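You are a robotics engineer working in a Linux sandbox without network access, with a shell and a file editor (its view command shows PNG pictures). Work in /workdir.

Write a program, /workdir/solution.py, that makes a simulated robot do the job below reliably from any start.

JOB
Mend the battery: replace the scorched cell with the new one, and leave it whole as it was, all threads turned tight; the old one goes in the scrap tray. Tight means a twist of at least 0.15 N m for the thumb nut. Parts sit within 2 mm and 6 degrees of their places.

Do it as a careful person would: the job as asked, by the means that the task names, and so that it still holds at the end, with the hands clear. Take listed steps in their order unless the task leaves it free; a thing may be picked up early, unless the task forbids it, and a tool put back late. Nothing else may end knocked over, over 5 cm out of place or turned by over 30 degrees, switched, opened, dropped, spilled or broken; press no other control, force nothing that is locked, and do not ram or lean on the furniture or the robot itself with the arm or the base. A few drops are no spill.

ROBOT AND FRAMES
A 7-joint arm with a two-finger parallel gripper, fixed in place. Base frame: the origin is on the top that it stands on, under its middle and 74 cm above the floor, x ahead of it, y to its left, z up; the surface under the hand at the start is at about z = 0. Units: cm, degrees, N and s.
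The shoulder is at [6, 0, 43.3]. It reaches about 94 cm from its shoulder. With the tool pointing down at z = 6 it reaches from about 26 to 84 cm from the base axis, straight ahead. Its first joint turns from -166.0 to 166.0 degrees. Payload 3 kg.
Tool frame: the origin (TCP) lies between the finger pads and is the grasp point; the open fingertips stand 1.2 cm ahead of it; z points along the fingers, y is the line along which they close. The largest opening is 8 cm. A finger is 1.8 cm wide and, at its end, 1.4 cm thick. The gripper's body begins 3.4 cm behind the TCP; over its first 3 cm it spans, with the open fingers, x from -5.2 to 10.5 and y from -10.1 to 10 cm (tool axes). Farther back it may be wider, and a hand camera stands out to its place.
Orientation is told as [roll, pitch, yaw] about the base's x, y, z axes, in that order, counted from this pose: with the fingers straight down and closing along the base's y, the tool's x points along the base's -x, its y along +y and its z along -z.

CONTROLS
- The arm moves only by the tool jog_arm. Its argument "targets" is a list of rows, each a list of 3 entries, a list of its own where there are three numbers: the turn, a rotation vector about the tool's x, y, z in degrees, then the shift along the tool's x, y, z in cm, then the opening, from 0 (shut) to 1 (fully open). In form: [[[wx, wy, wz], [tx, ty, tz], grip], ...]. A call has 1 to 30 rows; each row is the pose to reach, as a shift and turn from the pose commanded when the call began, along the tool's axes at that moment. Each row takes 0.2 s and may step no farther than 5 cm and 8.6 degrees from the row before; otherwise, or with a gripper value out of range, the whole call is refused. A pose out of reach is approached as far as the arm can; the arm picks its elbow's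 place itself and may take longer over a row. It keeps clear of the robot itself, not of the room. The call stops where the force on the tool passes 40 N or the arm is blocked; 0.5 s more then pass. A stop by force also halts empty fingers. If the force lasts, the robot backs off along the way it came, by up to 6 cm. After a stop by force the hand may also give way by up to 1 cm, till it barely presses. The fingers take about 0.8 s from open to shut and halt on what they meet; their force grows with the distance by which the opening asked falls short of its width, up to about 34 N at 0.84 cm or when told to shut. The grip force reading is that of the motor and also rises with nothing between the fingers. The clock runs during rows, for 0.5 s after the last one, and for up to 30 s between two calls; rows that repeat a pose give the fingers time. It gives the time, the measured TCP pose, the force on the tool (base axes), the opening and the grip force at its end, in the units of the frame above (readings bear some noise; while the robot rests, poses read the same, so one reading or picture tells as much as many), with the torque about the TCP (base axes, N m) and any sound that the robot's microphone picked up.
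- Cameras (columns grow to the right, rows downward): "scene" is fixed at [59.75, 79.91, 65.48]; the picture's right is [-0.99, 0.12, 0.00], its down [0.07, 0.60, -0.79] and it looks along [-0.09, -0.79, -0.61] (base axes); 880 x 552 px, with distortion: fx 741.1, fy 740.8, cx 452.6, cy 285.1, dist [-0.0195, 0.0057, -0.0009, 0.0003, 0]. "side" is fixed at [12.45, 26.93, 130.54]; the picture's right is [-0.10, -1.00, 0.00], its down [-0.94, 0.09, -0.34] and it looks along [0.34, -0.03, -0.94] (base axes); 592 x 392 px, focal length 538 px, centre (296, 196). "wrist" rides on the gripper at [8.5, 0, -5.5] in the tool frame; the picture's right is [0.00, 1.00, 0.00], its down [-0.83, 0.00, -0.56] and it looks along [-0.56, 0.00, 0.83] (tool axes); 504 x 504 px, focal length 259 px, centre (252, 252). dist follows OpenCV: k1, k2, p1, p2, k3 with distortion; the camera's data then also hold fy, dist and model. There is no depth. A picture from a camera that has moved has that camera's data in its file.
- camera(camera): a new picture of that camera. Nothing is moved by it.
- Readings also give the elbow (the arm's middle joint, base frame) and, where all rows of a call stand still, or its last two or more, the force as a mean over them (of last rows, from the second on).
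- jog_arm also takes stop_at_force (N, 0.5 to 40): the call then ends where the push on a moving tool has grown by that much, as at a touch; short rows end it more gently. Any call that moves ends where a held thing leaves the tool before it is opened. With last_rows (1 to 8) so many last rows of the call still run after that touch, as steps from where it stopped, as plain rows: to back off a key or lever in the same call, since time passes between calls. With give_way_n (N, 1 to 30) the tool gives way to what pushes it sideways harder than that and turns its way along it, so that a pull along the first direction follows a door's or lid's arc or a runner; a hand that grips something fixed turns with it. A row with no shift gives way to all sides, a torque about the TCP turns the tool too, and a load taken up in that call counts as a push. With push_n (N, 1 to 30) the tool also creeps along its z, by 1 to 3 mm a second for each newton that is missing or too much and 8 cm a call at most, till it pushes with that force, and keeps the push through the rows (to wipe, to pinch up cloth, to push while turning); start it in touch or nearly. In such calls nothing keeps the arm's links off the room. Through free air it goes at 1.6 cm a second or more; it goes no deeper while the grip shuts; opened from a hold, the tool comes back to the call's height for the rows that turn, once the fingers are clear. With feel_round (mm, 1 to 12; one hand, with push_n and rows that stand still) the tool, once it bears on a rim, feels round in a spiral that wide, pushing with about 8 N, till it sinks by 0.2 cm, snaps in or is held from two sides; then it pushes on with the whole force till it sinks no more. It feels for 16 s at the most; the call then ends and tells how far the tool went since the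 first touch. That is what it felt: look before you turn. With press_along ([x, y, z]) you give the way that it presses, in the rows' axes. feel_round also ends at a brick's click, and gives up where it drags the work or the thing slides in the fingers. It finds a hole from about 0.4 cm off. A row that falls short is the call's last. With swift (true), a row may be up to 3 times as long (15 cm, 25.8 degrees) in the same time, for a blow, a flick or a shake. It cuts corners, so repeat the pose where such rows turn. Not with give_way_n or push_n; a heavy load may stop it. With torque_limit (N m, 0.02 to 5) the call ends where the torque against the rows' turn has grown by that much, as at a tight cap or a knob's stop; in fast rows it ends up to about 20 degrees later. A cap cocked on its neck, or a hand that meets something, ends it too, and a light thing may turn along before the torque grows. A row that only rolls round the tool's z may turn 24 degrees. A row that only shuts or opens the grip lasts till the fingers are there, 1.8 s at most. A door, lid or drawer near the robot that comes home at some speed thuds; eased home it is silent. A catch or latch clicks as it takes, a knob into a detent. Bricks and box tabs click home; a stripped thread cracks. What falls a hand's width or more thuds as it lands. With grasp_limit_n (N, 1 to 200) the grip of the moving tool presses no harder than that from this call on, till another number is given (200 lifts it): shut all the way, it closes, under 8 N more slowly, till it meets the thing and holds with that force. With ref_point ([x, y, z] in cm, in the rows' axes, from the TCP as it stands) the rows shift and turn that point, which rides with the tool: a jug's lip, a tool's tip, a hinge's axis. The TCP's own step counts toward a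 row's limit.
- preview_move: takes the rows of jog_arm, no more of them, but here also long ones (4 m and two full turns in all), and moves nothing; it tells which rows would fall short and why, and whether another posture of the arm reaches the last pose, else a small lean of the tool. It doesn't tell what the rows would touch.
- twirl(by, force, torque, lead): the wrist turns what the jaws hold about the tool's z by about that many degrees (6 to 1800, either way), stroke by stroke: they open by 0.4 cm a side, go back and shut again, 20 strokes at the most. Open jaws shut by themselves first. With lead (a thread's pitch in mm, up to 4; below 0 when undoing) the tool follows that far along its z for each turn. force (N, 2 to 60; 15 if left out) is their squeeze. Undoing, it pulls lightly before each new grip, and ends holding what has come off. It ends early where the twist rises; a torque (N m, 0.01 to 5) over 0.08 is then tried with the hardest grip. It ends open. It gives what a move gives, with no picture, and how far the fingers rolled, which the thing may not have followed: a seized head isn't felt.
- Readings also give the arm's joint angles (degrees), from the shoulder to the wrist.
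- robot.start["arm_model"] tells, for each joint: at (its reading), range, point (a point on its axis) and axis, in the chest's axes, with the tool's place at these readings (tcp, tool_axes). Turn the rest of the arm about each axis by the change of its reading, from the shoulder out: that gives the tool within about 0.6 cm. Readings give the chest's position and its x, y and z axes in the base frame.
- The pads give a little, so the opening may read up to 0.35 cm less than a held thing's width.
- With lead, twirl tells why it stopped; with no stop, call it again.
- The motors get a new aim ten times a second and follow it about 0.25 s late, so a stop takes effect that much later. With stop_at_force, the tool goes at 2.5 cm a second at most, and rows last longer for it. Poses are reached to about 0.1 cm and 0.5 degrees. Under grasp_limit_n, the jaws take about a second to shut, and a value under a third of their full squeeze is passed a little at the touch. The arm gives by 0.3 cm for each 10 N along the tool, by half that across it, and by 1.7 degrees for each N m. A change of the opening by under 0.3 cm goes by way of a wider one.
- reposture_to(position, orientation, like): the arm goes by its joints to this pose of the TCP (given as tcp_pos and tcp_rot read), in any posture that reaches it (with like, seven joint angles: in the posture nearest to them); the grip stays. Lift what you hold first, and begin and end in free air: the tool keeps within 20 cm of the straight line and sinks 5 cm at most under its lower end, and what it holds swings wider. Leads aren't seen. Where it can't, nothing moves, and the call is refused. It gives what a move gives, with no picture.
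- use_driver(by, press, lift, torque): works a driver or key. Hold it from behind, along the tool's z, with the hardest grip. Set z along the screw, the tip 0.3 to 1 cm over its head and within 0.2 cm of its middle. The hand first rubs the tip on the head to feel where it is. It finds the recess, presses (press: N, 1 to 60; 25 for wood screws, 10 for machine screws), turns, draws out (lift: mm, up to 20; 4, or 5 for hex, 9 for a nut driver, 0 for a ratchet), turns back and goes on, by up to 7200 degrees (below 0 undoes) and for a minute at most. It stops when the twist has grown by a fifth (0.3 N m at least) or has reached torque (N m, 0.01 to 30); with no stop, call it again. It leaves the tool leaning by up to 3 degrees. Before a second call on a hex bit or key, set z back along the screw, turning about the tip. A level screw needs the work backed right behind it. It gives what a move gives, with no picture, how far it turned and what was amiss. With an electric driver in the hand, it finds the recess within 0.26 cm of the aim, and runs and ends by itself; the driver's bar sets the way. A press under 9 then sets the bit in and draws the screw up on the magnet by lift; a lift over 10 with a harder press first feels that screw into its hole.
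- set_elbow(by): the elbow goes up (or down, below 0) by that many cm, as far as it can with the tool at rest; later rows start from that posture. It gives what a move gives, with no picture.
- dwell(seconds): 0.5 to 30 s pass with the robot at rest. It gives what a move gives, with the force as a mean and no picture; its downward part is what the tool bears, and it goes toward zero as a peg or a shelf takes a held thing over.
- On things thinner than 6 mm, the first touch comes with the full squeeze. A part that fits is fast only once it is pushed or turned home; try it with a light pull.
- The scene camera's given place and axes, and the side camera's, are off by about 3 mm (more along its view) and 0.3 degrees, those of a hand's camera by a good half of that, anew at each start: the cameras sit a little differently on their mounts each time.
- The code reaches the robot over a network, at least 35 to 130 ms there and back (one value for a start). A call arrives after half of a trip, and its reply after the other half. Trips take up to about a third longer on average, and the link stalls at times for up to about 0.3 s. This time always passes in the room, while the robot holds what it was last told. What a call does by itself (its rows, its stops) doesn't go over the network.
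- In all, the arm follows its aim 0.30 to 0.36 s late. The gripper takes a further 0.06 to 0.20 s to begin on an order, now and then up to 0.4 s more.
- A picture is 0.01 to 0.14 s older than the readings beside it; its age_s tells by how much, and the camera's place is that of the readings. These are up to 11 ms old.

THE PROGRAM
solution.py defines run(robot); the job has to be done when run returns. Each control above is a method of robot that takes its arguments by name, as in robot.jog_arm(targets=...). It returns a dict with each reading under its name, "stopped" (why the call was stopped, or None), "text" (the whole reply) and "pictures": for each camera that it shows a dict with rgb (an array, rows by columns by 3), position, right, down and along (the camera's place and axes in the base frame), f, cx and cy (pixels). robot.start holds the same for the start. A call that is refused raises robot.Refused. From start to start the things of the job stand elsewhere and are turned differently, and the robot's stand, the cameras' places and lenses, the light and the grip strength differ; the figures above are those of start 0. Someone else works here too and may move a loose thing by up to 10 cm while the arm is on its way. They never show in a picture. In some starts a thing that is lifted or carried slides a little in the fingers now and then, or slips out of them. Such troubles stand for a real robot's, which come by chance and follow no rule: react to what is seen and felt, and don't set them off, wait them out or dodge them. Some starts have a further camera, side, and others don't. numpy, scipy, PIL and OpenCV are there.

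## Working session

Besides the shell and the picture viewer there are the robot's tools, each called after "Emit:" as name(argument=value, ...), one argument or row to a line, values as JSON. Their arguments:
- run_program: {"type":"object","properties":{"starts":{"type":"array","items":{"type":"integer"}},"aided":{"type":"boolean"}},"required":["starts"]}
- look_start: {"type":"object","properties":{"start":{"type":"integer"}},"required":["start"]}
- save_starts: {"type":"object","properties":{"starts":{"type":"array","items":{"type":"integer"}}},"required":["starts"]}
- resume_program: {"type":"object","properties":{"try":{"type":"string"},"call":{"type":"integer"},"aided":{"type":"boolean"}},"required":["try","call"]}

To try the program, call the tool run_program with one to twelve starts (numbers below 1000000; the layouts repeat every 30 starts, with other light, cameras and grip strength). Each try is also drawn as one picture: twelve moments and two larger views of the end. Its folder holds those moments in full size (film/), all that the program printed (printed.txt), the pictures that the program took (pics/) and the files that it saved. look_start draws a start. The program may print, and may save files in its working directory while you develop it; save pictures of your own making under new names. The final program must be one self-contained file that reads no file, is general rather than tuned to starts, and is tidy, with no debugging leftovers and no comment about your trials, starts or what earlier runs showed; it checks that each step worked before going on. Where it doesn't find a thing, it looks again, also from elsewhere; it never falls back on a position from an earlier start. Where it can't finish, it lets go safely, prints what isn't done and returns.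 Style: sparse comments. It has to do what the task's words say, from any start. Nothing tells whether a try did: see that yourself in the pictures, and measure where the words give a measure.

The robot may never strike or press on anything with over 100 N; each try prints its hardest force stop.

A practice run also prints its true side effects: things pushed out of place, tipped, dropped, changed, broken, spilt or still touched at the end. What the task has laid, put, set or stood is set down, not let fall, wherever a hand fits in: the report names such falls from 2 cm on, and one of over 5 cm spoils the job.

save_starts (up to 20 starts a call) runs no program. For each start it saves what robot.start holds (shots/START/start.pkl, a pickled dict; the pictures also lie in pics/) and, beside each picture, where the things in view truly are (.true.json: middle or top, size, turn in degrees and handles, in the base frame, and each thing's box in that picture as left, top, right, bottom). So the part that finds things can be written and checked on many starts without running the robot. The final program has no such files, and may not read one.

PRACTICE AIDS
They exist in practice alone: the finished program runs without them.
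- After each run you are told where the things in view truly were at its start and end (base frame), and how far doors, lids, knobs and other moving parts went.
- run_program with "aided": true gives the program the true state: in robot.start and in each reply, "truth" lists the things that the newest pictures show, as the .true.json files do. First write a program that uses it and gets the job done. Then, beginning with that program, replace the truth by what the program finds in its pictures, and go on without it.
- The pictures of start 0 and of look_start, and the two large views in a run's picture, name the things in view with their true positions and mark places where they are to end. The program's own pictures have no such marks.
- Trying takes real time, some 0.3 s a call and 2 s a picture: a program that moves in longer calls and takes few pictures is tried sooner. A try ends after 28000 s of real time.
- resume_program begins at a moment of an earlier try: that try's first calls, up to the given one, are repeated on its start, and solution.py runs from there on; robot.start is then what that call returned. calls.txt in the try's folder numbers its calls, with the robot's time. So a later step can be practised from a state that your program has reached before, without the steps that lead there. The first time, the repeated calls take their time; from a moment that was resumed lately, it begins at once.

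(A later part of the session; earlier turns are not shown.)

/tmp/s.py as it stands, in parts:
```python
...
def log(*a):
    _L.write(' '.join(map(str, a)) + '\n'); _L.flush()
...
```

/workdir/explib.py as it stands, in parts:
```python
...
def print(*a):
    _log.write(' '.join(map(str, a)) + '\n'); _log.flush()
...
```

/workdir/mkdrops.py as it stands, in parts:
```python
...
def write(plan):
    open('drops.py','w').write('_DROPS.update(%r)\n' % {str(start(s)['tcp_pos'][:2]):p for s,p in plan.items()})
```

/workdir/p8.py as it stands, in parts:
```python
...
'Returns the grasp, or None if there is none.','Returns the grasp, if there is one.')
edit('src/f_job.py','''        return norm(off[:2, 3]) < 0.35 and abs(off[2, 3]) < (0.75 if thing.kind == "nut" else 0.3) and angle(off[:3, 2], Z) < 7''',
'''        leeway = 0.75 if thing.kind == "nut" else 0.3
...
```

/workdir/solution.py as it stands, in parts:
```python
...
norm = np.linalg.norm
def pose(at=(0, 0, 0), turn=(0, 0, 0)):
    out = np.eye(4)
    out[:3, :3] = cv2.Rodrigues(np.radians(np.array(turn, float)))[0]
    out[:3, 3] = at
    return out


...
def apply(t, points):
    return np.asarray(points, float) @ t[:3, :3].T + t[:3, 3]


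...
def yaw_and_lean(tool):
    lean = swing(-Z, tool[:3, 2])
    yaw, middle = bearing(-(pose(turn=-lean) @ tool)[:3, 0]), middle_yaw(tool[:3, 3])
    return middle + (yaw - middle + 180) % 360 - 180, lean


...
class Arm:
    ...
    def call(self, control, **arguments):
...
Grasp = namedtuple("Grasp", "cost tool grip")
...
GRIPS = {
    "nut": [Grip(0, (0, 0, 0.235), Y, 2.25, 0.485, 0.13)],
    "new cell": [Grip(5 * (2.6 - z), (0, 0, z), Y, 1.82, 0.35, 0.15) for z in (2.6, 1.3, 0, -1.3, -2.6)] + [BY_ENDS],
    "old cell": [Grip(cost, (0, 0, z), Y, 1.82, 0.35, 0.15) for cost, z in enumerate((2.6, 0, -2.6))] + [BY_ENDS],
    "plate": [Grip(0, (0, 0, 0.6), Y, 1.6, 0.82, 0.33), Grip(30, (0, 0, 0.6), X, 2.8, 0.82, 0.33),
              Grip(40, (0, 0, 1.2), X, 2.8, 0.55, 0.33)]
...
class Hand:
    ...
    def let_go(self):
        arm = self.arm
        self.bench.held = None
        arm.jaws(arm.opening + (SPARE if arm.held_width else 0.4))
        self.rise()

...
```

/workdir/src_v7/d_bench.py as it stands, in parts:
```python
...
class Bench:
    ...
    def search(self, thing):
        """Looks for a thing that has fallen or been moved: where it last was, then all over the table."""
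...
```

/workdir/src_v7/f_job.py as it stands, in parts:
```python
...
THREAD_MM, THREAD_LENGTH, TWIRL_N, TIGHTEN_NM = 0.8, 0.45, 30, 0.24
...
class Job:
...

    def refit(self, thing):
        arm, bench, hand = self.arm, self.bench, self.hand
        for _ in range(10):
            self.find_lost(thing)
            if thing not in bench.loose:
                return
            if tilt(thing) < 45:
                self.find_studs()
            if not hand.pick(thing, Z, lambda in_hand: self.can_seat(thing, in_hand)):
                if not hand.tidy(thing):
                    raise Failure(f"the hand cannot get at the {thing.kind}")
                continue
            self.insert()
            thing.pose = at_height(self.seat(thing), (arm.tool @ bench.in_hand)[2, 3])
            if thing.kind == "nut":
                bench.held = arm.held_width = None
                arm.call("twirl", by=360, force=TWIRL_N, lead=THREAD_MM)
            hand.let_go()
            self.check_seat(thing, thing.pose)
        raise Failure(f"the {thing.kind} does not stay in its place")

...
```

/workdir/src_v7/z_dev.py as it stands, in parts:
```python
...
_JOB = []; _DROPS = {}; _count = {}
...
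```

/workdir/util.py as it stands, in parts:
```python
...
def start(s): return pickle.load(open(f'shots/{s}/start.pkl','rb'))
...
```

View /workdir/view/m.png

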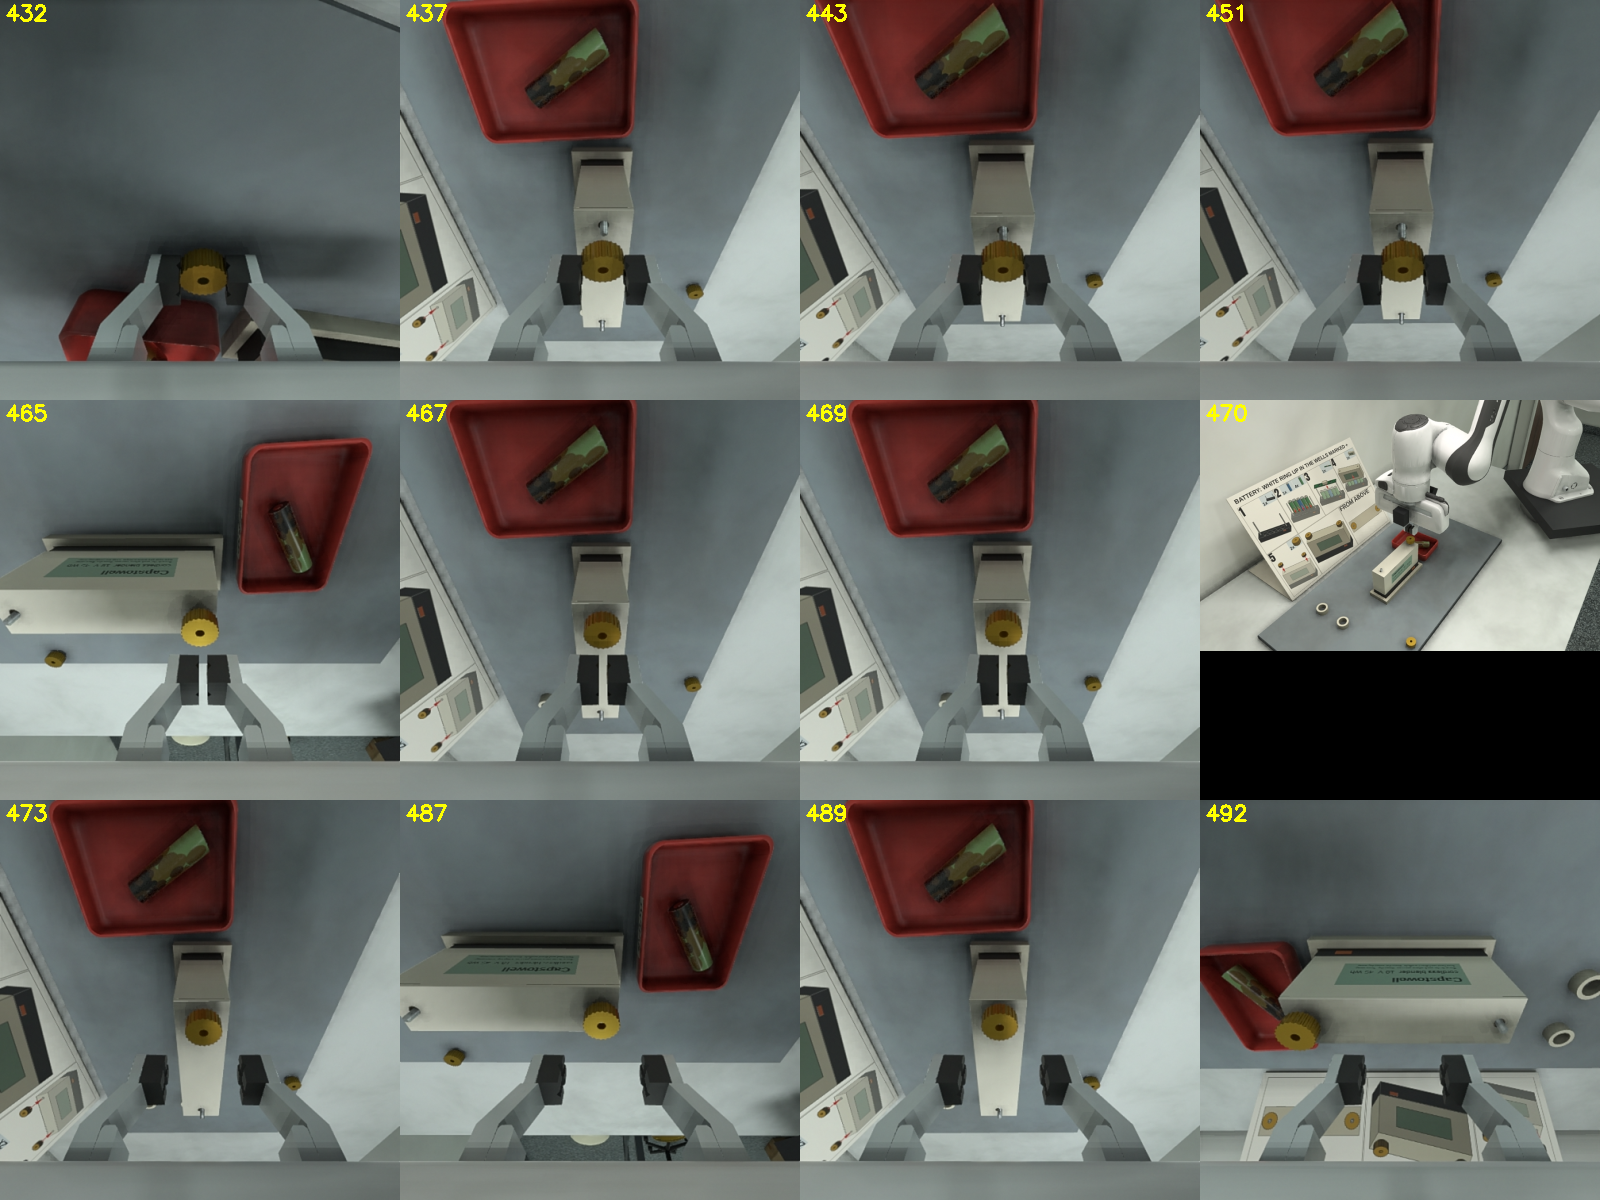

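```bash
cd /workdir && cat src/z_dev.py; cat drops.py | head -70; grep -l "360" runs/*/printed.txt | wc -l; grep -h "twirl" runs/030_*/printed.txt | head -14 | cut -c1-260
```

```text
# ---- development harness
import json as _json, sys as _sys, traceback as _tb, os as _os, time as _time
_L = open(_os.environ.get('DEVLOG', 'log.txt'), 'w')
np.set_printoptions(precision=2, suppress=True, linewidth=200)
def log(*a):
    _L.write(' '.join(map(str, a)) + '\n'); _L.flush()
_CAP = 950
class _Cap(BaseException): pass
class _Proxy:
    def __init__(s, robot):
        s.r = robot; s.start = robot.start; s.Refused = robot.Refused; s.n = 0; s.seen = {}
        s.J = open(_os.environ.get('DEVJ', 'replies.txt'), 'w'); s.save('start', {}, robot.start)
    def save(s, name, k, o):
        d = {a: b for a, b in o.items() if a != 'pictures'}
        d['pics'] = {c: [np.array(p['position']).tolist(), p['age_s'], int(np.asarray(p['rgb'], np.int64).sum())] for c, p in o.get('pictures', {}).items()}
        s.J.write(_json.dumps([name, k, d], default=lambda v: np.asarray(v).tolist()) + '\n'); s.J.flush()
    def __getattr__(s, name):
        def f(**k):
            if s.n > _CAP: raise _Cap()
            pv = _provoke(s, name, k)
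            o = getattr(s.r, name)(**k); s.n += 1
            if pv: o['stopped'] = 'the held thing left the tool'
            s.save(name, k, o)
            st = '/'.join([fr.name for fr in _tb.extract_stack()[:-1] if fr.name not in ('run', '<module>', '_run_code', '_run_module_as_main', 'mend', 'call', 'follow', 'picture', 'g', '<lambda>', '<listcomp>', '<genexpr>', 'attempt', 'persist')])
            if name == 'camera': log(s.n, st, k['camera'])
            elif 'tcp_pos' in o:
                extra = [l[:110] for l in o['text'].split('\n') if not l.startswith(('time', 'tcp_', 'contact_f', 'wrist_t', 'opening', 'gripper_f', 'joint', 'elbow', 'chest', 'mean f', 'stops so', 'joints allow'))]
                log(s.n, st, name[:5], 't', o['time'], o['tcp_pos'], o['tcp_rot'], 'op', o['opening'], 'Fz', o['contact_force'][2], 'j', [round(o['joint angles'][i]) for i in (2, 4, 5)], '|'.join(extra).split(': the force on the tool changed')[0])
            else: log(s.n, st, name, o['text'].replace('\n', '|'))
            if 'truth' in o and name == 'camera':
                t = o['truth']; t = t['things'] if isinstance(t, dict) else t
                for q in t:
                    if 'centre' not in q or q['name'] in ('leaflet', 'grey work board'): continue
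                    v = np.r_[q['centre'], q['tilt']/10]; old = s.seen.setdefault(q['name'], [])
                    if not any(abs(v - w).max() < .15 for w in old[-{'battery cell': 9, 'thumb nut': 30}.get(q['name'], 1):]):
                        old.append(v); log('   TRUTH', q['name'], q['centre'], 'yaw', q['yaw'], 'tilt', q['tilt'])
            return o
        return f
def _after(cls, name, show):
    old = getattr(cls, name)
    def g(self, *a, **k):
        t = _time.process_time(); r = old(self, *a, **k); m = show(self, r, *a)
        if m is not None: log('   #', name, m, 'cpu %.1f' % (_time.process_time() - t))
        return r
    setattr(cls, name, g)
def _d(t): return f"{t.kind} {t.at} yaw {bearing(t.pose[:3, 0]):.1f} up {t.pose[:3, 2]}"
_refine = refine
def refine(thing, *a, **k):
    p, q = _refine(thing, *a, **k); log('   . refine', _d(thing.posed(p)), 'd', p[:3, 3] - thing.at, 'q %.2f' % q); return p, q
_after(Bench, 'survey', lambda s, r: '; '.join(_d(t) for t in s.things) + str({c: (e[:3, 3], turn_of(e)) for c, e in s.errors.items()}))
_after(Bench, 'recheck', lambda s, r, *a: ('CHANGED ' + '; '.join(_d(t) for t in s.loose) + ' lost ' + str([t.kind for t in s.lost])) if r else None)
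_after(Bench, 'search', lambda s, r, t: 'FOUND ' + _d(t))
def _ih(s, r, *a):
    new = bool(a) or abs(apply(s._last - s.bench.in_hand, skin(s.bench.held.kind))).max() > 0.2
    if new: s._last = s.bench.in_hand
    return f"{'' if a else 'SLID '}{_d(s.bench.held)} in hand {s.bench.in_hand[:3, 3]} {swing(-Z, s.bench.in_hand[:3, 2])}" if new else None
_after(Hand, 'check_load', _ih); _after(Hand, 'take', _ih)
_after(Job, 'check_seat', lambda s, r, t, *a: ('NOTSEATED ' if t in s.bench.loose else 'seated ') + _d(t))
_wr = white_ring
def white_ring(*a):
    v = _wr(*a); log('   . white_ring', a[2:], v); return v
def _init(self, *a):
    Exception.__init__(self, *a); log('   !!', type(self).__name__, *a)
Setback.__init__ = Failure.__init__ = _init
_JOB = []; _DROPS = {}; _count = {}
_after(Job, '__init__', lambda s, r, *a: _JOB.append(s))
def _provoke(s, name, k):
    b = _JOB[-1].bench
    if name != 'jog_arm' or not b.held or not b.arm.held_width or len(k) > 1 or norm((b.arm.tool[:3, :3] @ k['targets'][-1][1])[:2]) < 3: return
    key = b.held.kind; _count[key] = _count.get(key, 0) + 1
    plan = _DROPS.get(str(s.start['tcp_pos'][:2]), _DROPS.get('all', {}))
    if (key, _count[key]) in plan:
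        first = int(plan[key, _count[key]] * (len(k['targets']) - 4))
        w, t, _ = k['targets'][first]
        k['targets'] = k['targets'][:first] + [[w, t, (b.arm.opening + 0.6) / 8] for _ in range(4)]
        log('   !! PROVOKED', key, _count[key]); return True
_run = run
def run(robot):
    with suppress(_Cap): _run(_Proxy(robot))
    log('END cpu', _time.process_time())
def _restore(robot, S):
    robot.start = dict(robot.start, arm_model=S['arm_model'], pictures={c: {'position': S['scene']} for c in S['cams']})
    robot.start['chest position'] = S['chest']
    J = Job(robot); b = J.bench; b.lay_out(np.array(S['frame']))
    b.things += [Thing(k, None) for k, _ in S['things'][len(b.things):]]; T = b.things
    for t, (_, p) in zip(T, S['things']): t.pose = np.array(p)
    b.errors = {k: np.array(v) for k, v in S['errors'].items()}; b.whites = {k: np.array(v) for k, v in S['whites'].items()}
    b.polarity = S['polarity']; b.loose = [T[i] for i in S['loose']]; b.lost = [T[i] for i in S['lost']]
    for k, i in S['named'].items(): setattr(b, k, T[i])
    J.plate = T[S['plate']]; J.old_cell = None if S['old'] is None else T[S['old']]; J.cells = [T[i] for i in S['cells']]
    J.seats = {T[int(i)]: v for i, v in S['seats'].items()}
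    return J
_DROPS.update({'[48.9, -23.67]': {('plate', 1): 0.35, ('new cell', 1): 0.8}, '[40.3, -16.71]': {('cover', 1): 0.3, ('old cell', 1): 0.0}, '[43.38, 35.39]': {('nut', 1): 0.3, ('plate', 2): 0.85}, '[51.83, 21.12]': {('old cell', 1): 0.25, ('cover', 2): 0.8}, '[53.37, 7.85]': {('nut', 2): 0.35, ('new cell', 1): 0.4}, '[46.19, -14.83]': {('plate', 1): 0.2, ('nut', 4): 0.85}, '[49.09, 26.9]': {('old cell', 1): 0.7, ('cover', 1): 0.55}, '[52.89, 9.66]': {('new cell', 1): 1.05, ('plate', 2): 1.1}})
1
```

```bash
cd /workdir && python3 - <<'EOF'
import glob,re
rows=[]
for f in sorted(glob.glob('runs/0[12]*/log.txt')+glob.glob('runs/03*/log.txt')):
    L=open(f).read().split('\n')
    for i,l in enumerate(L):
        if re.search(r'refit\S* twirl',l):
            prev=[p for p in L[:i] if ' jog_a ' in p][-1]
            ih=[p for p in L[:i] if 'in hand' in p][-1]
            m=re.search(r't ([\d.]+) (\[.*?\]) (\[.*?\]) op ([\d.]+) Fz (\S+)',prev); n=re.search(r't ([\d.]+) (\[.*?\]) (\[.*?\]) op ([\d.]+) Fz (\S+).*?\] (.*)',l)
            rows.append((f[5:-8], 'SLID' in ih, ih.split('in hand')[1], eval(m[2])[2], m[3], round(float(n[1])-float(m[1])), eval(n[2])[2], n[4], n[6][:90]))
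print(len(rows))
for r in rows:
    if r[1] or r[5]>36 or r[5]<25: print(*r)
print('--- normal'); 
for r in rows[-4:]: print(*r)
EOF
```

```text
83
012_start1 False  [ 0.13 -0.01  0.61] [-0.05  1.76  0.  ] cpu 0.2 12.11 [0.1, -1.3, 45.1] 66 11.85 3.45 fingers rolled: 1080.0|strokes: 7
012_start1 False  [ 0.13 -0.01  0.61] [-0.05  1.76  0.  ] cpu 0.2 12.11 [0.1, -1.3, 45.1] 129 11.61 3.45 fingers rolled: 900.0|strokes: 6
012_start1 False  [ 0.13 -0.01  0.61] [-0.05  1.76  0.  ] cpu 0.2 12.11 [0.1, -1.3, 45.1] 163 11.59 3.45 fingers rolled: 204.0|strokes: 4|stopped: the twist at the wrist rose to the torque asked 
012_start1 False  [0.01 0.   0.73] [ 0.26  0.62 -0.  ] cpu 0.2 12.25 [0.2, -0.4, 44.7] 66 12.07 3.43 fingers rolled: 1060.0|strokes: 7
012_start1 False  [0.01 0.   0.73] [ 0.26  0.62 -0.  ] cpu 0.2 12.25 [0.2, -0.4, 44.7] 130 11.74 3.43 fingers rolled: 900.0|strokes: 6
012_start1 False  [0.01 0.   0.73] [ 0.26  0.62 -0.  ] cpu 0.2 12.25 [0.2, -0.4, 44.7] 166 11.68 3.34 fingers rolled: 230.0|strokes: 4|stopped: the twist at the wrist rose to the torque asked 
012_start5 False  [ 0.04 -0.01  0.7 ] [-0.09  0.93  0.  ] cpu 0.2 12.2 [-0.1, -0.9, 45.3] 66 12.0 3.45 fingers rolled: 1070.0|strokes: 7
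012_start5 False  [ 0.04 -0.01  0.7 ] [-0.09  0.93  0.  ] cpu 0.2 12.2 [-0.1, -0.9, 45.3] 129 11.77 3.45 fingers rolled: 900.0|strokes: 6
012_start5 False  [ 0.04 -0.01  0.7 ] [-0.09  0.93  0.  ] cpu 0.2 12.2 [-0.1, -0.9, 45.3] 164 11.72 3.46 fingers rolled: 203.0|strokes: 4|stopped: the twist at the wrist rose to the torque asked 
012_start5 False  [0.2  0.02 0.74] [-0.15  1.    0.  ] cpu 0.2 12.21 [-0.1, -0.6, 44.9] 66 11.96 3.44 fingers rolled: 1050.0|strokes: 7
012_start5 False  [0.2  0.02 0.74] [-0.15  1.    0.  ] cpu 0.2 12.21 [-0.1, -0.6, 44.9] 129 11.76 3.44 fingers rolled: 900.0|strokes: 6
012_start5 False  [0.2  0.02 0.74] [-0.15  1.    0.  ] cpu 0.2 12.21 [-0.1, -0.6, 44.9] 164 11.79 3.43 fingers rolled: 228.0|strokes: 4|stopped: the twist at the wrist rose to the torque asked 
012_start8 False  [0.1  0.03 0.59] [-0.42  2.25  0.  ] cpu 0.2 12.12 [-0.6, -1.3, 45.5] 65 11.99 3.41 fingers rolled: 1070.0|strokes: 7
012_start8 False  [0.1  0.03 0.59] [-0.42  2.25  0.  ] cpu 0.2 12.12 [-0.6, -1.3, 45.5] 128 11.82 3.41 fingers rolled: 900.0|strokes: 6
012_start8 False  [0.1  0.03 0.59] [-0.42  2.25  0.  ] cpu 0.2 12.12 [-0.6, -1.3, 45.5] 162 11.81 3.41 fingers rolled: 202.0|strokes: 4|stopped: the twist at the wrist rose to the torque asked 
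012_start8 False  [0.04 0.01 0.67] [-0.42  1.64  0.  ] cpu 0.2 12.18 [-0.5, -1.1, 45.5] 65 11.97 3.45 fingers rolled: 1060.0|strokes: 7
012_start8 False  [0.04 0.01 0.67] [-0.42  1.64  0.  ] cpu 0.2 12.18 [-0.5, -1.1, 45.5] 129 11.8 3.43 fingers rolled: 900.0|strokes: 6
012_start8 False  [0.04 0.01 0.67] [-0.42  1.64  0.  ] cpu 0.2 12.18 [-0.5, -1.1, 45.5] 163 11.78 3.43 fingers rolled: 202.0|strokes: 4|stopped: the twist at the wrist rose to the torque asked 
017_start13 True  [0.01 0.   0.68] [ 0.    0.16 -0.  ] cpu 0.6 12.18 [-0.1, -0.1, 45.3] 30 12.08 3.37 fingers rolled: 360.0|strokes: 4
017_start14 True  [ 0.07 -0.    0.82] [-0.01  0.28  0.  ] cpu 0.6 12.24 [-0.1, -0.2, 44.9] 29 12.11 3.45 fingers rolled: 360.0|strokes: 4
017_start14 True  [-0.02 -0.02  0.66] [-0.03  0.29  0.  ] cpu 0.5 12.12 [0.0, -0.2, 45.0] 29 12.05 3.48 fingers rolled: 360.0|strokes: 4
017_start15 True  [0.04 0.02 0.83] [ 0.01 -0.25  0.  ] cpu 0.7 12.28 [0.2, 0.4, 45.3] 29 12.24 3.35 fingers rolled: 360.0|strokes: 4
017_start16 True  [0.02 0.01 0.79] [ 0.01 -0.11  0.  ] cpu 0.6 12.21 [-0.1, 0.1, 45.3] 30 12.09 3.47 fingers rolled: 360.0|strokes: 4
017_start16 True  [-0.04 -0.    0.82] [-0.    0.08  0.  ] cpu 0.4 12.27 [0.0, 0.0, 45.1] 31 12.18 3.42 fingers rolled: 360.0|strokes: 4
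017_start18 True  [ 0.02 -0.02  0.74] [-0.02 -0.17  0.  ] cpu 0.7 12.26 [-0.1, 0.1, 44.8] 30 12.16 3.46 fingers rolled: 360.0|strokes: 4
017_start18 True  [ 0.05 -0.01  0.7 ] [-0.   -0.09  0.  ] cpu 0.3 12.23 [0.2, 0.1, 45.1] 30 12.12 3.51 fingers rolled: 360.0|strokes: 4
018_start28 False  [-0.    0.    0.74] [-0.  0.  0.] cpu 0.1 12.22 [0.0, -0.3, 45.1] 20 12.09 3.42 fingers rolled: 360.0|strokes: 3
020_start1 False  [-0.04  0.    0.72] [-0.  0.  0.] cpu 0.1 12.19 [-0.1, -0.2, 45.4] 20 12.08 3.47 fingers rolled: 360.0|strokes: 3
030_start565 False  [ 0.07 -0.    0.74] [ 0.  -0.2  0. ] cpu 0.1 12.23 [0.0, 0.2, 45.3] 19 12.3 3.46 fingers rolled: 360.0|strokes: 3
030_start658 False  [-0.01 -0.    0.65] [ 0.   0.1 -0. ] cpu 0.1 12.13 [-0.2, -0.2, 45.1] 20 12.07 3.48 fingers rolled: 360.0|strokes: 3
--- normal
030_start627 False  [ 0.01 -0.    0.73] [ 0.  -0.2  0. ] cpu 0.1 12.22 [0.0, 0.2, 45.3] 30 12.18 3.52 fingers rolled: 360.0|strokes: 4
030_start627 False  [-0.04 -0.    0.73] [ 0.  -0.1  0. ] cpu 0.1 12.2 [0.1, -0.1, 44.5] 30 12.14 3.48 fingers rolled: 360.0|strokes: 4
030_start658 False  [-0.01 -0.    0.65] [ 0.   0.1 -0. ] cpu 0.1 12.13 [-0.2, -0.2, 45.1] 20 12.07 3.48 fingers rolled: 360.0|strokes: 3
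030_start658 False  [ 0.03 -0.    0.84] [ 0.  0. -0.] cpu 0.1 12.33 [0.2, 0.3, 45.3] 29 12.22 3.33 fingers rolled: 360.0|strokes: 4
```

```bash
cd /workdir && python3 - <<'EOF'
p='src/f_job.py'; s=open(p).read()
old='''            if thing.kind == "nut":
                bench.held = arm.held_width = None
                arm.call("twirl", by=360, force=TWIRL_N, lead=THREAD_MM)
            hand.let_go()
'''
new='''            if thing.kind == "nut":
                self.start_thread()
            hand.let_go()
'''
assert old in s
s=s.replace(old,new)
old='''    def refit(self, thing):
'''
new='''    def start_thread(self):
        """Gives the held nut its first turn, unless it has shifted between the pads and needs a new grip for that."""
        arm, bench, grip = self.arm, self.bench, GRIPS["nut"][0]
        if norm(apply(bench.in_hand, grip.at) - grip.depth * Z) < 0.25 and norm(yaw_and_lean(arm.tool)[1]) < 2:
            bench.held = arm.held_width = None
            arm.call("twirl", by=360, force=TWIRL_N, lead=THREAD_MM)

    def refit(self, thing):
'''
assert old in s
s=s.replace(old,new)
open(p,'w').write(s)
EOF
cat > shallow.py <<'EOF'

_cg = Hand.choose_grasp
_n = [0]
def _choose(self, thing, up, usable):
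    g = _cg(self, thing, up, usable)
    names = [f.name for f in _tb.extract_stack()]
    if g is not None and thing.kind == 'nut' and 'refit' in names and 'tidy' not in names:
        _n[0] += 1
        k = int(abs(_JOB[-1].arm.robot.start['tcp_pos'][0]) * 100) + _n[0]
        dz, lean = [(0.55, 5), (0.5, 0), (0.7, -6), (0.3, 9), (0.0, -5)][k % 5]
        log('   !! SHALLOW', dz, lean)
        g = Grasp(g.cost, g.tool @ pose(0.5 * Z, lean * Y) @ pose(-(0.5 + dz + abs(lean) * 0.02) * Z), g.grip)
    return g
Hand.choose_grasp = _choose
_DROPS.clear()
EOF
bash mk.sh && cat shallow.py >> solution.py && python3 -c "import ast;ast.parse(open('solution.py').read())" && cat ev.sh
```

```text
for f in "$@"; do echo "== $f"; grep -n -E '!!|SLID|CHANGED|FOUND|NOTSEATED|repos|heard|out of reach.*joint' $f/log.txt | grep -v '^4[0-9]:.*CHANGED' | sed -e 's/ cpu.*//' -e 's/  */ /g' | cut -c1-${W:-170}; done
```

Emit:
run_program(
  starts=[29016,40003,41007,42021],
)

```text
start 29016: the program ran to its end; ended at 1632 s after 951 calls; force stops 0; side effects: pack nut1 is still touched; picture: runs/036_start29016/film.png
truly, at the start (base frame, cm): new cell middle [61.1, 34.4, 4.7], turned -6.0 degrees; pack cover middle [59.8, 25.1, 7.0], turned -135.0 degrees; thumb nut middle [64.1, 29.5, 11.0], turned -135.0 degrees; thumb nut middle [55.4, 20.7, 11.0], turned -135.0 degrees; pack scrap top [52.5, 12.7, 1.8], turned 138.0 degrees; cell holder middle [59.8, 25.1, 6.3], turned -135.0 degrees; scrap tray middle [52.5, 12.7, 2.7], turned 138.0 degrees; grey work board middle [59.8, 25.1, 1.4], turned -135.0 degrees
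truly, at the end (base frame, cm): contact plate middle [59.5, 25.3, 9.0], turned -122.0 degrees; pack cover middle [59.4, 25.7, 8.0], turned -122.0 degrees; thumb nut middle [72.2, 28.8, 2.1], turned 135.0 degrees; thumb nut middle [55.1, 20.6, 14.1], turned 29.0 degrees; scorched cell middle [54.2, 10.1, 2.7], turned -93.0 degrees; pack scrap top [55.0, 11.4, 1.8], turned 150.0 degrees; cell holder middle [59.5, 25.2, 6.3], turned -122.0 degrees; grey work board middle [59.4, 25.1, 1.4], turned -122.0 degrees; scrap tray middle [55.0, 11.4, 2.7], turned 150.0 degrees; leaflet middle [81.5, 4.9, 13.3], turned -132.0 degrees

start 40003: the program ran to its end; ended at 1493 s after 560 calls; force stops 0; side effects: none; picture: runs/036_start40003/film.png
truly, at the start (base frame, cm): new cell middle [51.0, 10.0, 4.7], turned 60.0 degrees; pack cover middle [49.1, 21.6, 7.0], turned -135.0 degrees; thumb nut middle [53.5, 26.0, 11.0], turned -135.0 degrees; thumb nut middle [44.8, 17.2, 11.0], turned -135.0 degrees; pack scrap top [37.5, 2.8, 1.8], turned -135.0 degrees; cell holder middle [49.1, 21.6, 6.3], turned -135.0 degrees; grey work board middle [49.1, 21.6, 1.4], turned -135.0 degrees; leaflet middle [71.1, 3.1, 13.3], turned -136.0 degrees; scrap tray middle [37.5, 2.8, 2.7], turned -135.0 degrees
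truly, at the end (base frame, cm): pack cover middle [49.2, 21.5, 7.0], turned -135.0 degrees; thumb nut middle [53.5, 25.9, 11.0], turned -7.0 degrees; thumb nut middle [44.7, 17.2, 11.0], turned 172.0 degrees; scorched cell middle [35.8, 2.6, 2.7], turned 164.0 degrees; pack scrap top [37.5, 2.8, 1.8], turned -135.0 degrees; cell holder middle [49.1, 21.5, 6.3], turned -135.0 degrees; grey work board middle [49.1, 21.6, 1.4], turned -135.0 degrees; scrap tray middle [37.5, 2.8, 2.7], turned -135.0 degrees; leaflet middle [71.1, 3.1, 13.3], turned -136.0 degrees
The battery is mended.

start 41007: the program ran to its end; ended at 1389 s after 476 calls; force stops 0; side effects: none; picture: runs/036_start41007/film.png
truly, at the start (base frame, cm): new cell middle [66.8, 33.2, 4.7], turned -117.0 degrees; pack cover middle [52.7, 25.1, 7.0], turned -135.0 degrees; thumb nut middle [57.1, 29.5, 11.0], turned -135.0 degrees; thumb nut middle [48.3, 20.7, 11.0], turned -135.0 degrees; pack scrap top [41.0, 6.4, 1.8], turned -135.0 degrees; scrap tray middle [41.0, 6.4, 2.7], turned -135.0 degrees; leaflet middle [72.4, 4.6, 13.3], turned -136.0 degrees; cell holder middle [52.7, 25.1, 6.3], turned -135.0 degrees; grey work board middle [52.7, 25.1, 1.4], turned -135.0 degrees
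truly, at the end (base frame, cm): battery cell middle [55.7, 28.1, 5.1], turned -135.0 degrees; battery cell middle [54.2, 26.6, 5.1], turned -135.0 degrees; new cell middle [52.6, 25.1, 5.1], turned -118.0 degrees; battery cell middle [51.1, 23.6, 5.1], turned -135.0 degrees; battery cell middle [49.6, 22.1, 5.1], turned -136.0 degrees; contact plate middle [52.6, 25.1, 9.0], turned -136.0 degrees; pack cover middle [52.7, 25.0, 7.0], turned -136.0 degrees; thumb nut middle [57.0, 29.4, 11.0], turned 84.0 degrees; thumb nut middle [48.2, 20.7, 11.0], turned 1.0 degrees; scorched cell middle [40.1, 6.0, 2.7], turned -75.0 degrees; pack scrap top [41.0, 6.4, 1.8], turned -135.0 degrees; cell holder middle [52.6, 25.1, 6.3], turned -135.0 degrees; grey work board middle [52.7, 25.1, 1.4], turned -135.0 degrees; leaflet middle [72.4, 4.6, 13.3], turned -136.0 degrees; scrap tray middle [41.0, 6.4, 2.7], turned -135.0 degrees
The battery is mended.

start 42021: the program ran to its end; ended at 1500 s after 530 calls; force stops 0; side effects: none; picture: runs/036_start42021/film.png
truly, at the start (base frame, cm): new cell middle [80.5, 28.1, 4.7], turned -144.0 degrees; pack cover middle [59.7, 18.0, 7.0], turned -135.0 degrees; thumb nut middle [64.1, 22.4, 11.0], turned -135.0 degrees; thumb nut middle [55.4, 13.7, 11.0], turned -135.0 degrees; pack scrap top [48.1, -0.7, 1.8], turned -135.0 degrees; cell holder middle [59.7, 18.0, 6.3], turned -135.0 degrees; grey work board middle [59.7, 18.0, 1.4], turned -135.0 degrees; scrap tray middle [48.1, -0.7, 2.7], turned -135.0 degrees; leaflet middle [79.8, -2.6, 13.3], turned -135.0 degrees
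truly, at the end (base frame, cm): pack cover middle [59.7, 18.0, 7.0], turned -136.0 degrees; thumb nut middle [64.1, 22.4, 11.0], turned 90.0 degrees; thumb nut middle [55.3, 13.7, 11.0], turned 80.0 degrees; scorched cell middle [47.2, 0.1, 2.7], turned 164.0 degrees; cell holder middle [59.7, 18.0, 6.3], turned -135.0 degrees; grey work board middle [59.7, 18.0, 1.4], turned -135.0 degrees; scrap tray middle [48.1, -0.7, 2.7], turned -135.0 degrees; leaflet middle [79.8, -2.6, 13.3], turned -135.0 degrees
The battery is mended.
```

```bash
cd /workdir && cp final_033.py solution.py; W=150 bash ev.sh runs/036_start29016 | head -90
```

```text
== runs/036_start29016
383: # search FOUND old cell [51.5 11.46 2.71] yaw -15.0 up [-0.97 0.26 0. ]
586: !! Setback the arm did not get to its place
596: !! SHALLOW 0.7 -6
600: # recheck CHANGED tray [55.15 11.02 2.7 ] yaw -32.6 up [0. 0. 1.]; nut [46.96 20.75 2.11] yaw 104.7 up [-0. -0. 1.]; nut [73.03 25.94 2.11] yaw -
628: # search FOUND nut [47.78 18.2 2.11] yaw 8.8 up [-0. 0. 1.]
658: # search FOUND nut [72.22 28.82 2.11] yaw 12.5 up [0. 0. 1.]
659: !! SHALLOW 0.3 9
877: !! Setback it does not go in
984: # search FOUND nut [40.07 14.18 2.11] yaw -5.0 up [0. 0. 1.]
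995: !! SHALLOW 0.0 -5
1217: !! Setback it does not go in
1277: !! SHALLOW 0.55 5
1497: !! Setback it does not go in
1557: !! SHALLOW 0.5 0
1583: !! Setback it slipped out of the fingers
1617: # search FOUND nut [45.06 19.81 2.11] yaw -3.7 up [0. 0. 1.]
1627: !! SHALLOW 0.7 -6
1846: !! Setback it does not go in
```

View /workdir/runs/036_start29016/film.png

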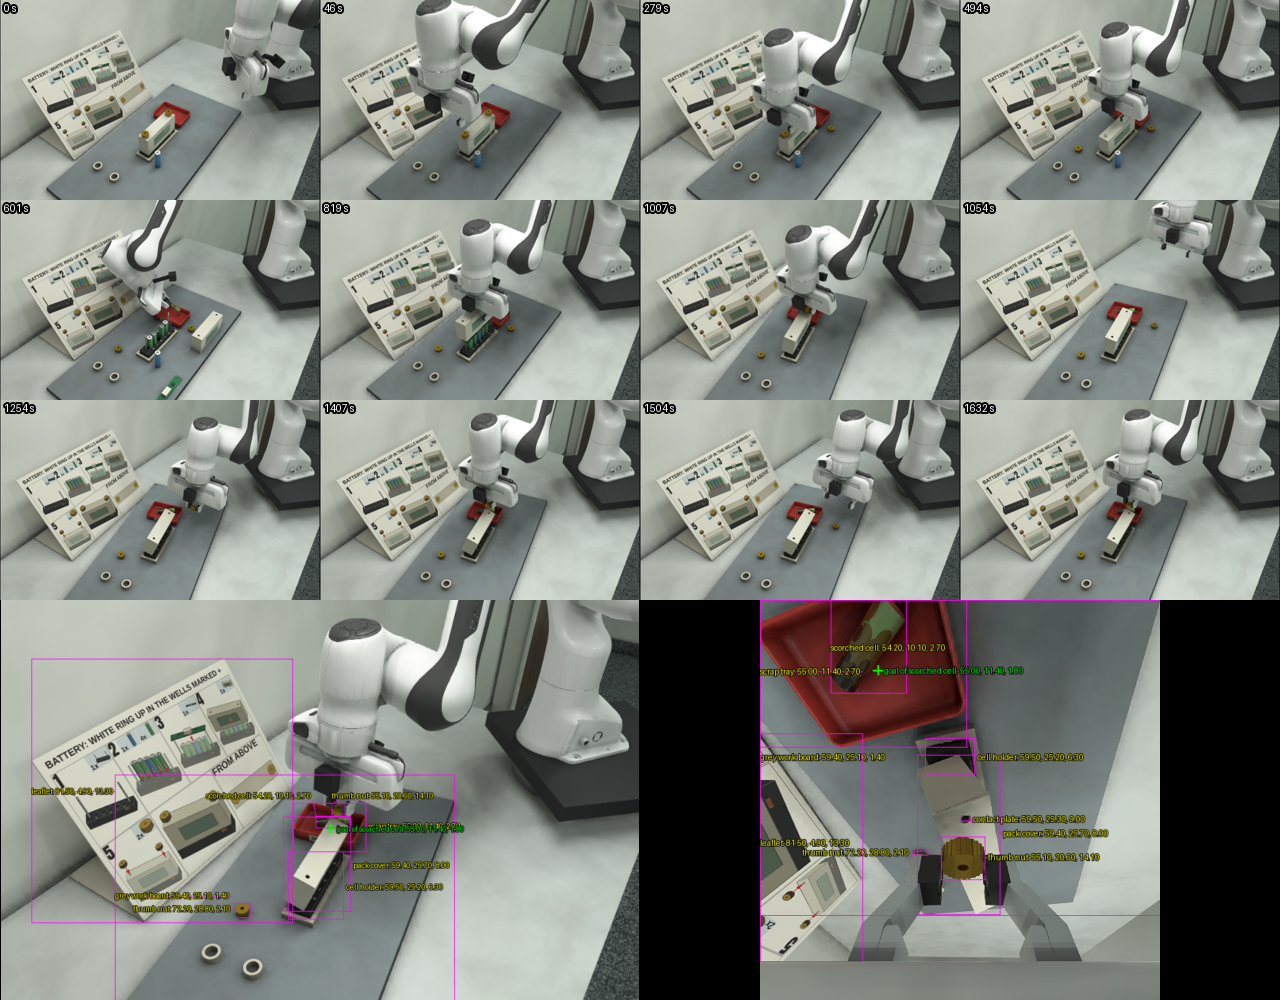

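```bash
cd /workdir && sed -n 535,600p runs/036_start29016/log.txt | sed -e 's/  */ /g' | cut -c1-230
```

```text
319 refit/pick/reach_for/settle/move jog_a t 785.1 [42.62, 25.21, 6.76] [-0.1, 0.1, 44.9] op 5.09 Fz 0.6 j [3, -18, 5] 
320 refit/pick/reach_for/settle jog_a t 786.1 [42.63, 25.29, 6.83] [-0.1, 0.1, 44.4] op 5.09 Fz 0.2 j [3, -18, 6] 
321 refit/pick/reach_for/settle jog_a t 787.2 [42.73, 25.16, 6.94] [-0.1, 0.1, 44.4] op 5.09 Fz 0.0 j [3, -18, 6] 
322 refit/pick/reach_for/settle jog_a t 788.3 [42.73, 25.16, 6.93] [-0.1, 0.1, 44.9] op 5.09 Fz -0.7 j [3, -18, 6] 
323 refit/pick/jaws jog_a t 790.2 [42.71, 25.14, 7.06] [-0.2, 0.1, 44.9] op 3.7 Fz 1.9 j [3, -18, 6] 
324 refit/pick/take/look wrist
 . refine cover [42.78 25.19 4.65] yaw 44.7 up [ 0. -0. 1.] d [ 0. -0. 0.] q 0.91
 # take cover [42.78 25.2 4.65] yaw 44.9 up [-0. 0. 1.] in hand [-0.09 -0. 2.41] [-0.54 -0.12 0. ] cpu 0.1
325 refit/pick/lift/creep jog_a t 791.8 [42.7, 25.18, 8.54] [-0.1, 0.1, 44.9] op 3.7 Fz -0.9 j [4, -18, 8] 
326 refit/insert/check_load/look wrist
 . refine cover [42.76 25.23 6.14] yaw 44.7 up [ 0.01 -0.01 1. ] d [-0. -0.01 0. ] q 0.90
 . refine cover [42.76 25.21 6.17] yaw 44.7 up [ 0.01 -0.01 1. ] d [-0.01 -0.03 0.03] q 0.92
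 . refine cover [42.76 25.21 6.17] yaw 44.7 up [ 0.01 -0.01 1. ] d [-0.01 -0.03 0.03] q 0.92
 . refine cover [42.76 25.21 6.17] yaw 44.7 up [ 0.01 -0.01 1. ] d [-0.01 -0.03 0.08] q 0.92
 . refine cover [42.76 25.21 6.17] yaw 44.7 up [ 0.01 -0.01 1. ] d [-0.01 -0.03 0.03] q 0.93
 . refine cover [42.76 25.21 6.17] yaw 44.7 up [ 0.01 -0.01 1. ] d [-0.01 -0.03 0.03] q 0.92
 . refine cover [42.76 25.21 6.17] yaw 44.7 up [ 0.01 -0.01 1. ] d [-0.01 -0.03 0.08] q 0.92
327 refit/insert/travel/move jog_a t 794.6 [42.81, 25.25, 18.78] [-0.1, 0.1, 44.9] op 3.7 Fz -0.8 j [14, -9, 21] 
328 refit/insert/travel/move jog_a t 797.5 [59.65, 24.94, 18.81] [-0.7, 0.0, 45.6] op 3.7 Fz -0.3 j [11, -11, 33] 
329 refit/insert/check_load/look wrist
 . refine cover [59.73 24.98 16.4 ] yaw 45.4 up [-0. 0. 1.] d [-0.01 -0. -0. ] q 0.75
 . refine cover [59.68 24.97 16.43] yaw 45.4 up [-0. 0. 1.] d [-0.05 -0.01 0.02] q 0.94
 . refine cover [59.68 24.97 16.43] yaw 45.4 up [-0. 0. 1.] d [-0.05 -0.01 0.02] q 0.94
 . refine cover [59.68 24.97 16.43] yaw 45.4 up [-0. 0. 1.] d [-0.05 -0.01 0.02] q 0.94
 . refine cover [59.68 24.98 16.42] yaw 45.4 up [-0. -0. 1.] d [-0.06 -0.01 0.02] q 0.94
 . refine cover [59.68 24.98 16.42] yaw 45.4 up [-0. -0. 1.] d [-0.06 -0.01 0.02] q 0.94
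 . refine cover [59.68 24.98 16.42] yaw 45.4 up [-0. -0. 1.] d [-0.02 0.03 0.02] q 0.94
330 refit/insert/settle/move jog_a t 799.5 [59.69, 25.07, 17.43] [-0.7, -0.1, 45.6] op 3.7 Fz -1.0 j [10, -11, 32] 
331 refit/insert/creep jog_a t 802.8 [59.7, 25.02, 11.4] [-0.7, -0.1, 45.6] op 3.7 Fz -1.3 j [8, -13, 26] 
332 refit/insert/check_load/look wrist
 . refine cover [59.74 25.05 9.01] yaw 45.4 up [-0. -0. 1.] d [ 0. -0.01 -0. ] q 0.82
 . refine cover [59.74 25.04 9. ] yaw 45.4 up [-0. -0. 1.] d [-0. -0.02 -0.02] q 0.81
 . refine cover [59.74 25.04 9. ] yaw 45.5 up [-0. -0. 1.] d [-0. -0.02 -0.02] q 0.81
 . refine cover [59.74 25.04 9. ] yaw 45.4 up [-0. -0. 1.] d [-0. -0.01 0.03] q 0.81
 . refine cover [59.73 25.04 9. ] yaw 45.4 up [-0. -0. 1.] d [-0. -0.02 -0.02] q 0.81
 . refine cover [59.73 25.04 9. ] yaw 45.4 up [-0. -0. 1.] d [-0. -0.02 -0.02] q 0.82
 . refine cover [59.73 25.04 8.99] yaw 45.4 up [-0. -0. 1.] d [-0. -0.01 0.13] q 0.82
333 refit/insert/settle/move jog_a t 804.8 [59.76, 24.98, 11.07] [-0.8, -0.1, 45.6] op 3.7 Fz -0.2 j [8, -13, 26] 
334 refit/insert/settle jog_a t 805.9 [59.74, 24.87, 11.08] [-0.3, 0.2, 45.6] op 3.7 Fz -0.6 j [8, -13, 27] 
335 refit/insert/settle jog_a t 807.0 [59.75, 24.97, 11.03] [-0.3, 0.2, 45.6] op 3.7 Fz -0.1 j [8, -13, 27] 
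336 refit/insert/settle jog_a t 808.0 [59.75, 24.97, 11.01] [-0.7, 0.0, 45.1] op 3.7 Fz -1.4 j [8, -13, 26] 
337 refit/insert/creep jog_a t 810.5 [59.68, 25.08, 10.0] [-0.7, 0.0, 45.1] op 3.7 Fz -0.1 j [8, -13, 25] 
338 refit/insert/creep jog_a t 811.4 [59.7, 25.07, 9.77] [-0.7, 0.0, 45.1] op 3.7 Fz -0.2 j [8, -13, 25] 
339 refit/insert/creep jog_a t 813.4 [59.72, 25.13, 9.43] [-0.7, 0.1, 45.1] op 3.7 Fz 0.3 j [8, -14, 25] stopped in row 7
340 refit/let_go/jaws jog_a t 814.5 [59.71, 25.15, 9.42] [-0.7, 0.1, 45.1] op 5.01 Fz -0.2 j [8, -14, 25] 
341 refit/let_go/rise/creep jog_a t 816.3 [59.69, 25.14, 11.79] [-0.7, 0.1, 45.1] op 5.01 Fz -0.5 j [8, -13, 27] 
342 refit/let_go/rise/move jog_a t 817.8 [59.52, 25.13, 14.37] [-0.7, 0.1, 45.1] op 5.01 Fz -1.2 j [9, -12, 29] 
343 refit/check_seat/look_from/travel/move jog_a t 819.4 [59.72, 25.11, 15.4] [-0.7, 0.1, 45.1] op 5.01 Fz -0.4 j [10, -12, 30] 
344 refit/check_seat/look_from/travel/move jog_a t 823.0 [59.58, 24.82, 15.4] [0.7, -0.3, 122.6] op 7.99 Fz 1.3 j [24, -25, 34] 
345 refit/check_seat/look_from/look wrist
346 refit/check_seat/look_from/travel/move jog_a t 825.5 [59.69, 25.12, 15.53] [0.0, 0.2, 89.5] op 5.02 Fz -0.3 j [18, -20, 32] stopped in row 9: the held thing left the tool; the commanded pose is now the measured one
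 !! Setback the arm did not get to its place
347 recover/rise/creep jog_a t 827.3 [59.67, 25.0, 17.99] [0.0, 0.1, 89.5] op 5.02 Fz -0.2 j [20, -19, 34] 
348 screw_on/refit/find_studs/look_from/travel/move jog_a t 832.1 [59.79, 25.02, 18.0] [0.1, 0.2, -44.9] op 5.02 Fz 0.6 j [-5, 5, 33] 
349 screw_on/refit/find_studs/look_from/travel/move jog_a t 833.6 [60.04, 25.03, 16.16] [-0.1, 0.2, -45.1] op 5.04 Fz 35.9 j [-5, 6, 31] 
350 screw_on/refit/find_studs/look_from/look wrist
351 screw_on/refit/find_studs/look_from/travel/move jog_a t 837.4 [60.21, 25.78, 16.04] [1.0, -1.4, 44.6] op 5.05 Fz 27.6 j [14, -12, 30] 
352 screw_on/refit/find_studs/look_from/look wrist
353 screw_on/refit/find_studs/look_from/travel/move jog_a t 839.4 [66.09, 31.57, 14.35] [0.0, -0.1, 45.0] op 5.02 Fz 0.4 j [12, -14, 40] 
354 screw_on/refit/find_studs/look_from/look wrist
 . refine holder [59.75 25.1 0. ] yaw 45.0 up [0. 0. 1.] d [0.02 0.02 0. ] q 0.06
 !! SHALLOW 0.7 -6
355 screw_on/refit/pick/reach_for/travel/move jog_a t 843.5 [46.84, 20.77, 14.44] [0.0, -5.8, -29.8] op 5.02 Fz -0.6 j [-11, -5, 11] 
356 screw_on/refit/pick/reach_for/look wrist
357 screw_on/refit/pick/reach_for/look scene
 # recheck CHANGED tray [55.15 11.02 2.7 ] yaw -32.6 up [0. 0. 1.]; nut [46.96 20.75 2.11] yaw 104.7 up [-0. -0. 1.]; nut [73.03 25.94 2.11] yaw -64.4 up [ 0. -0. 1.] lost ['nut', 'nut'] cpu 0.1
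```

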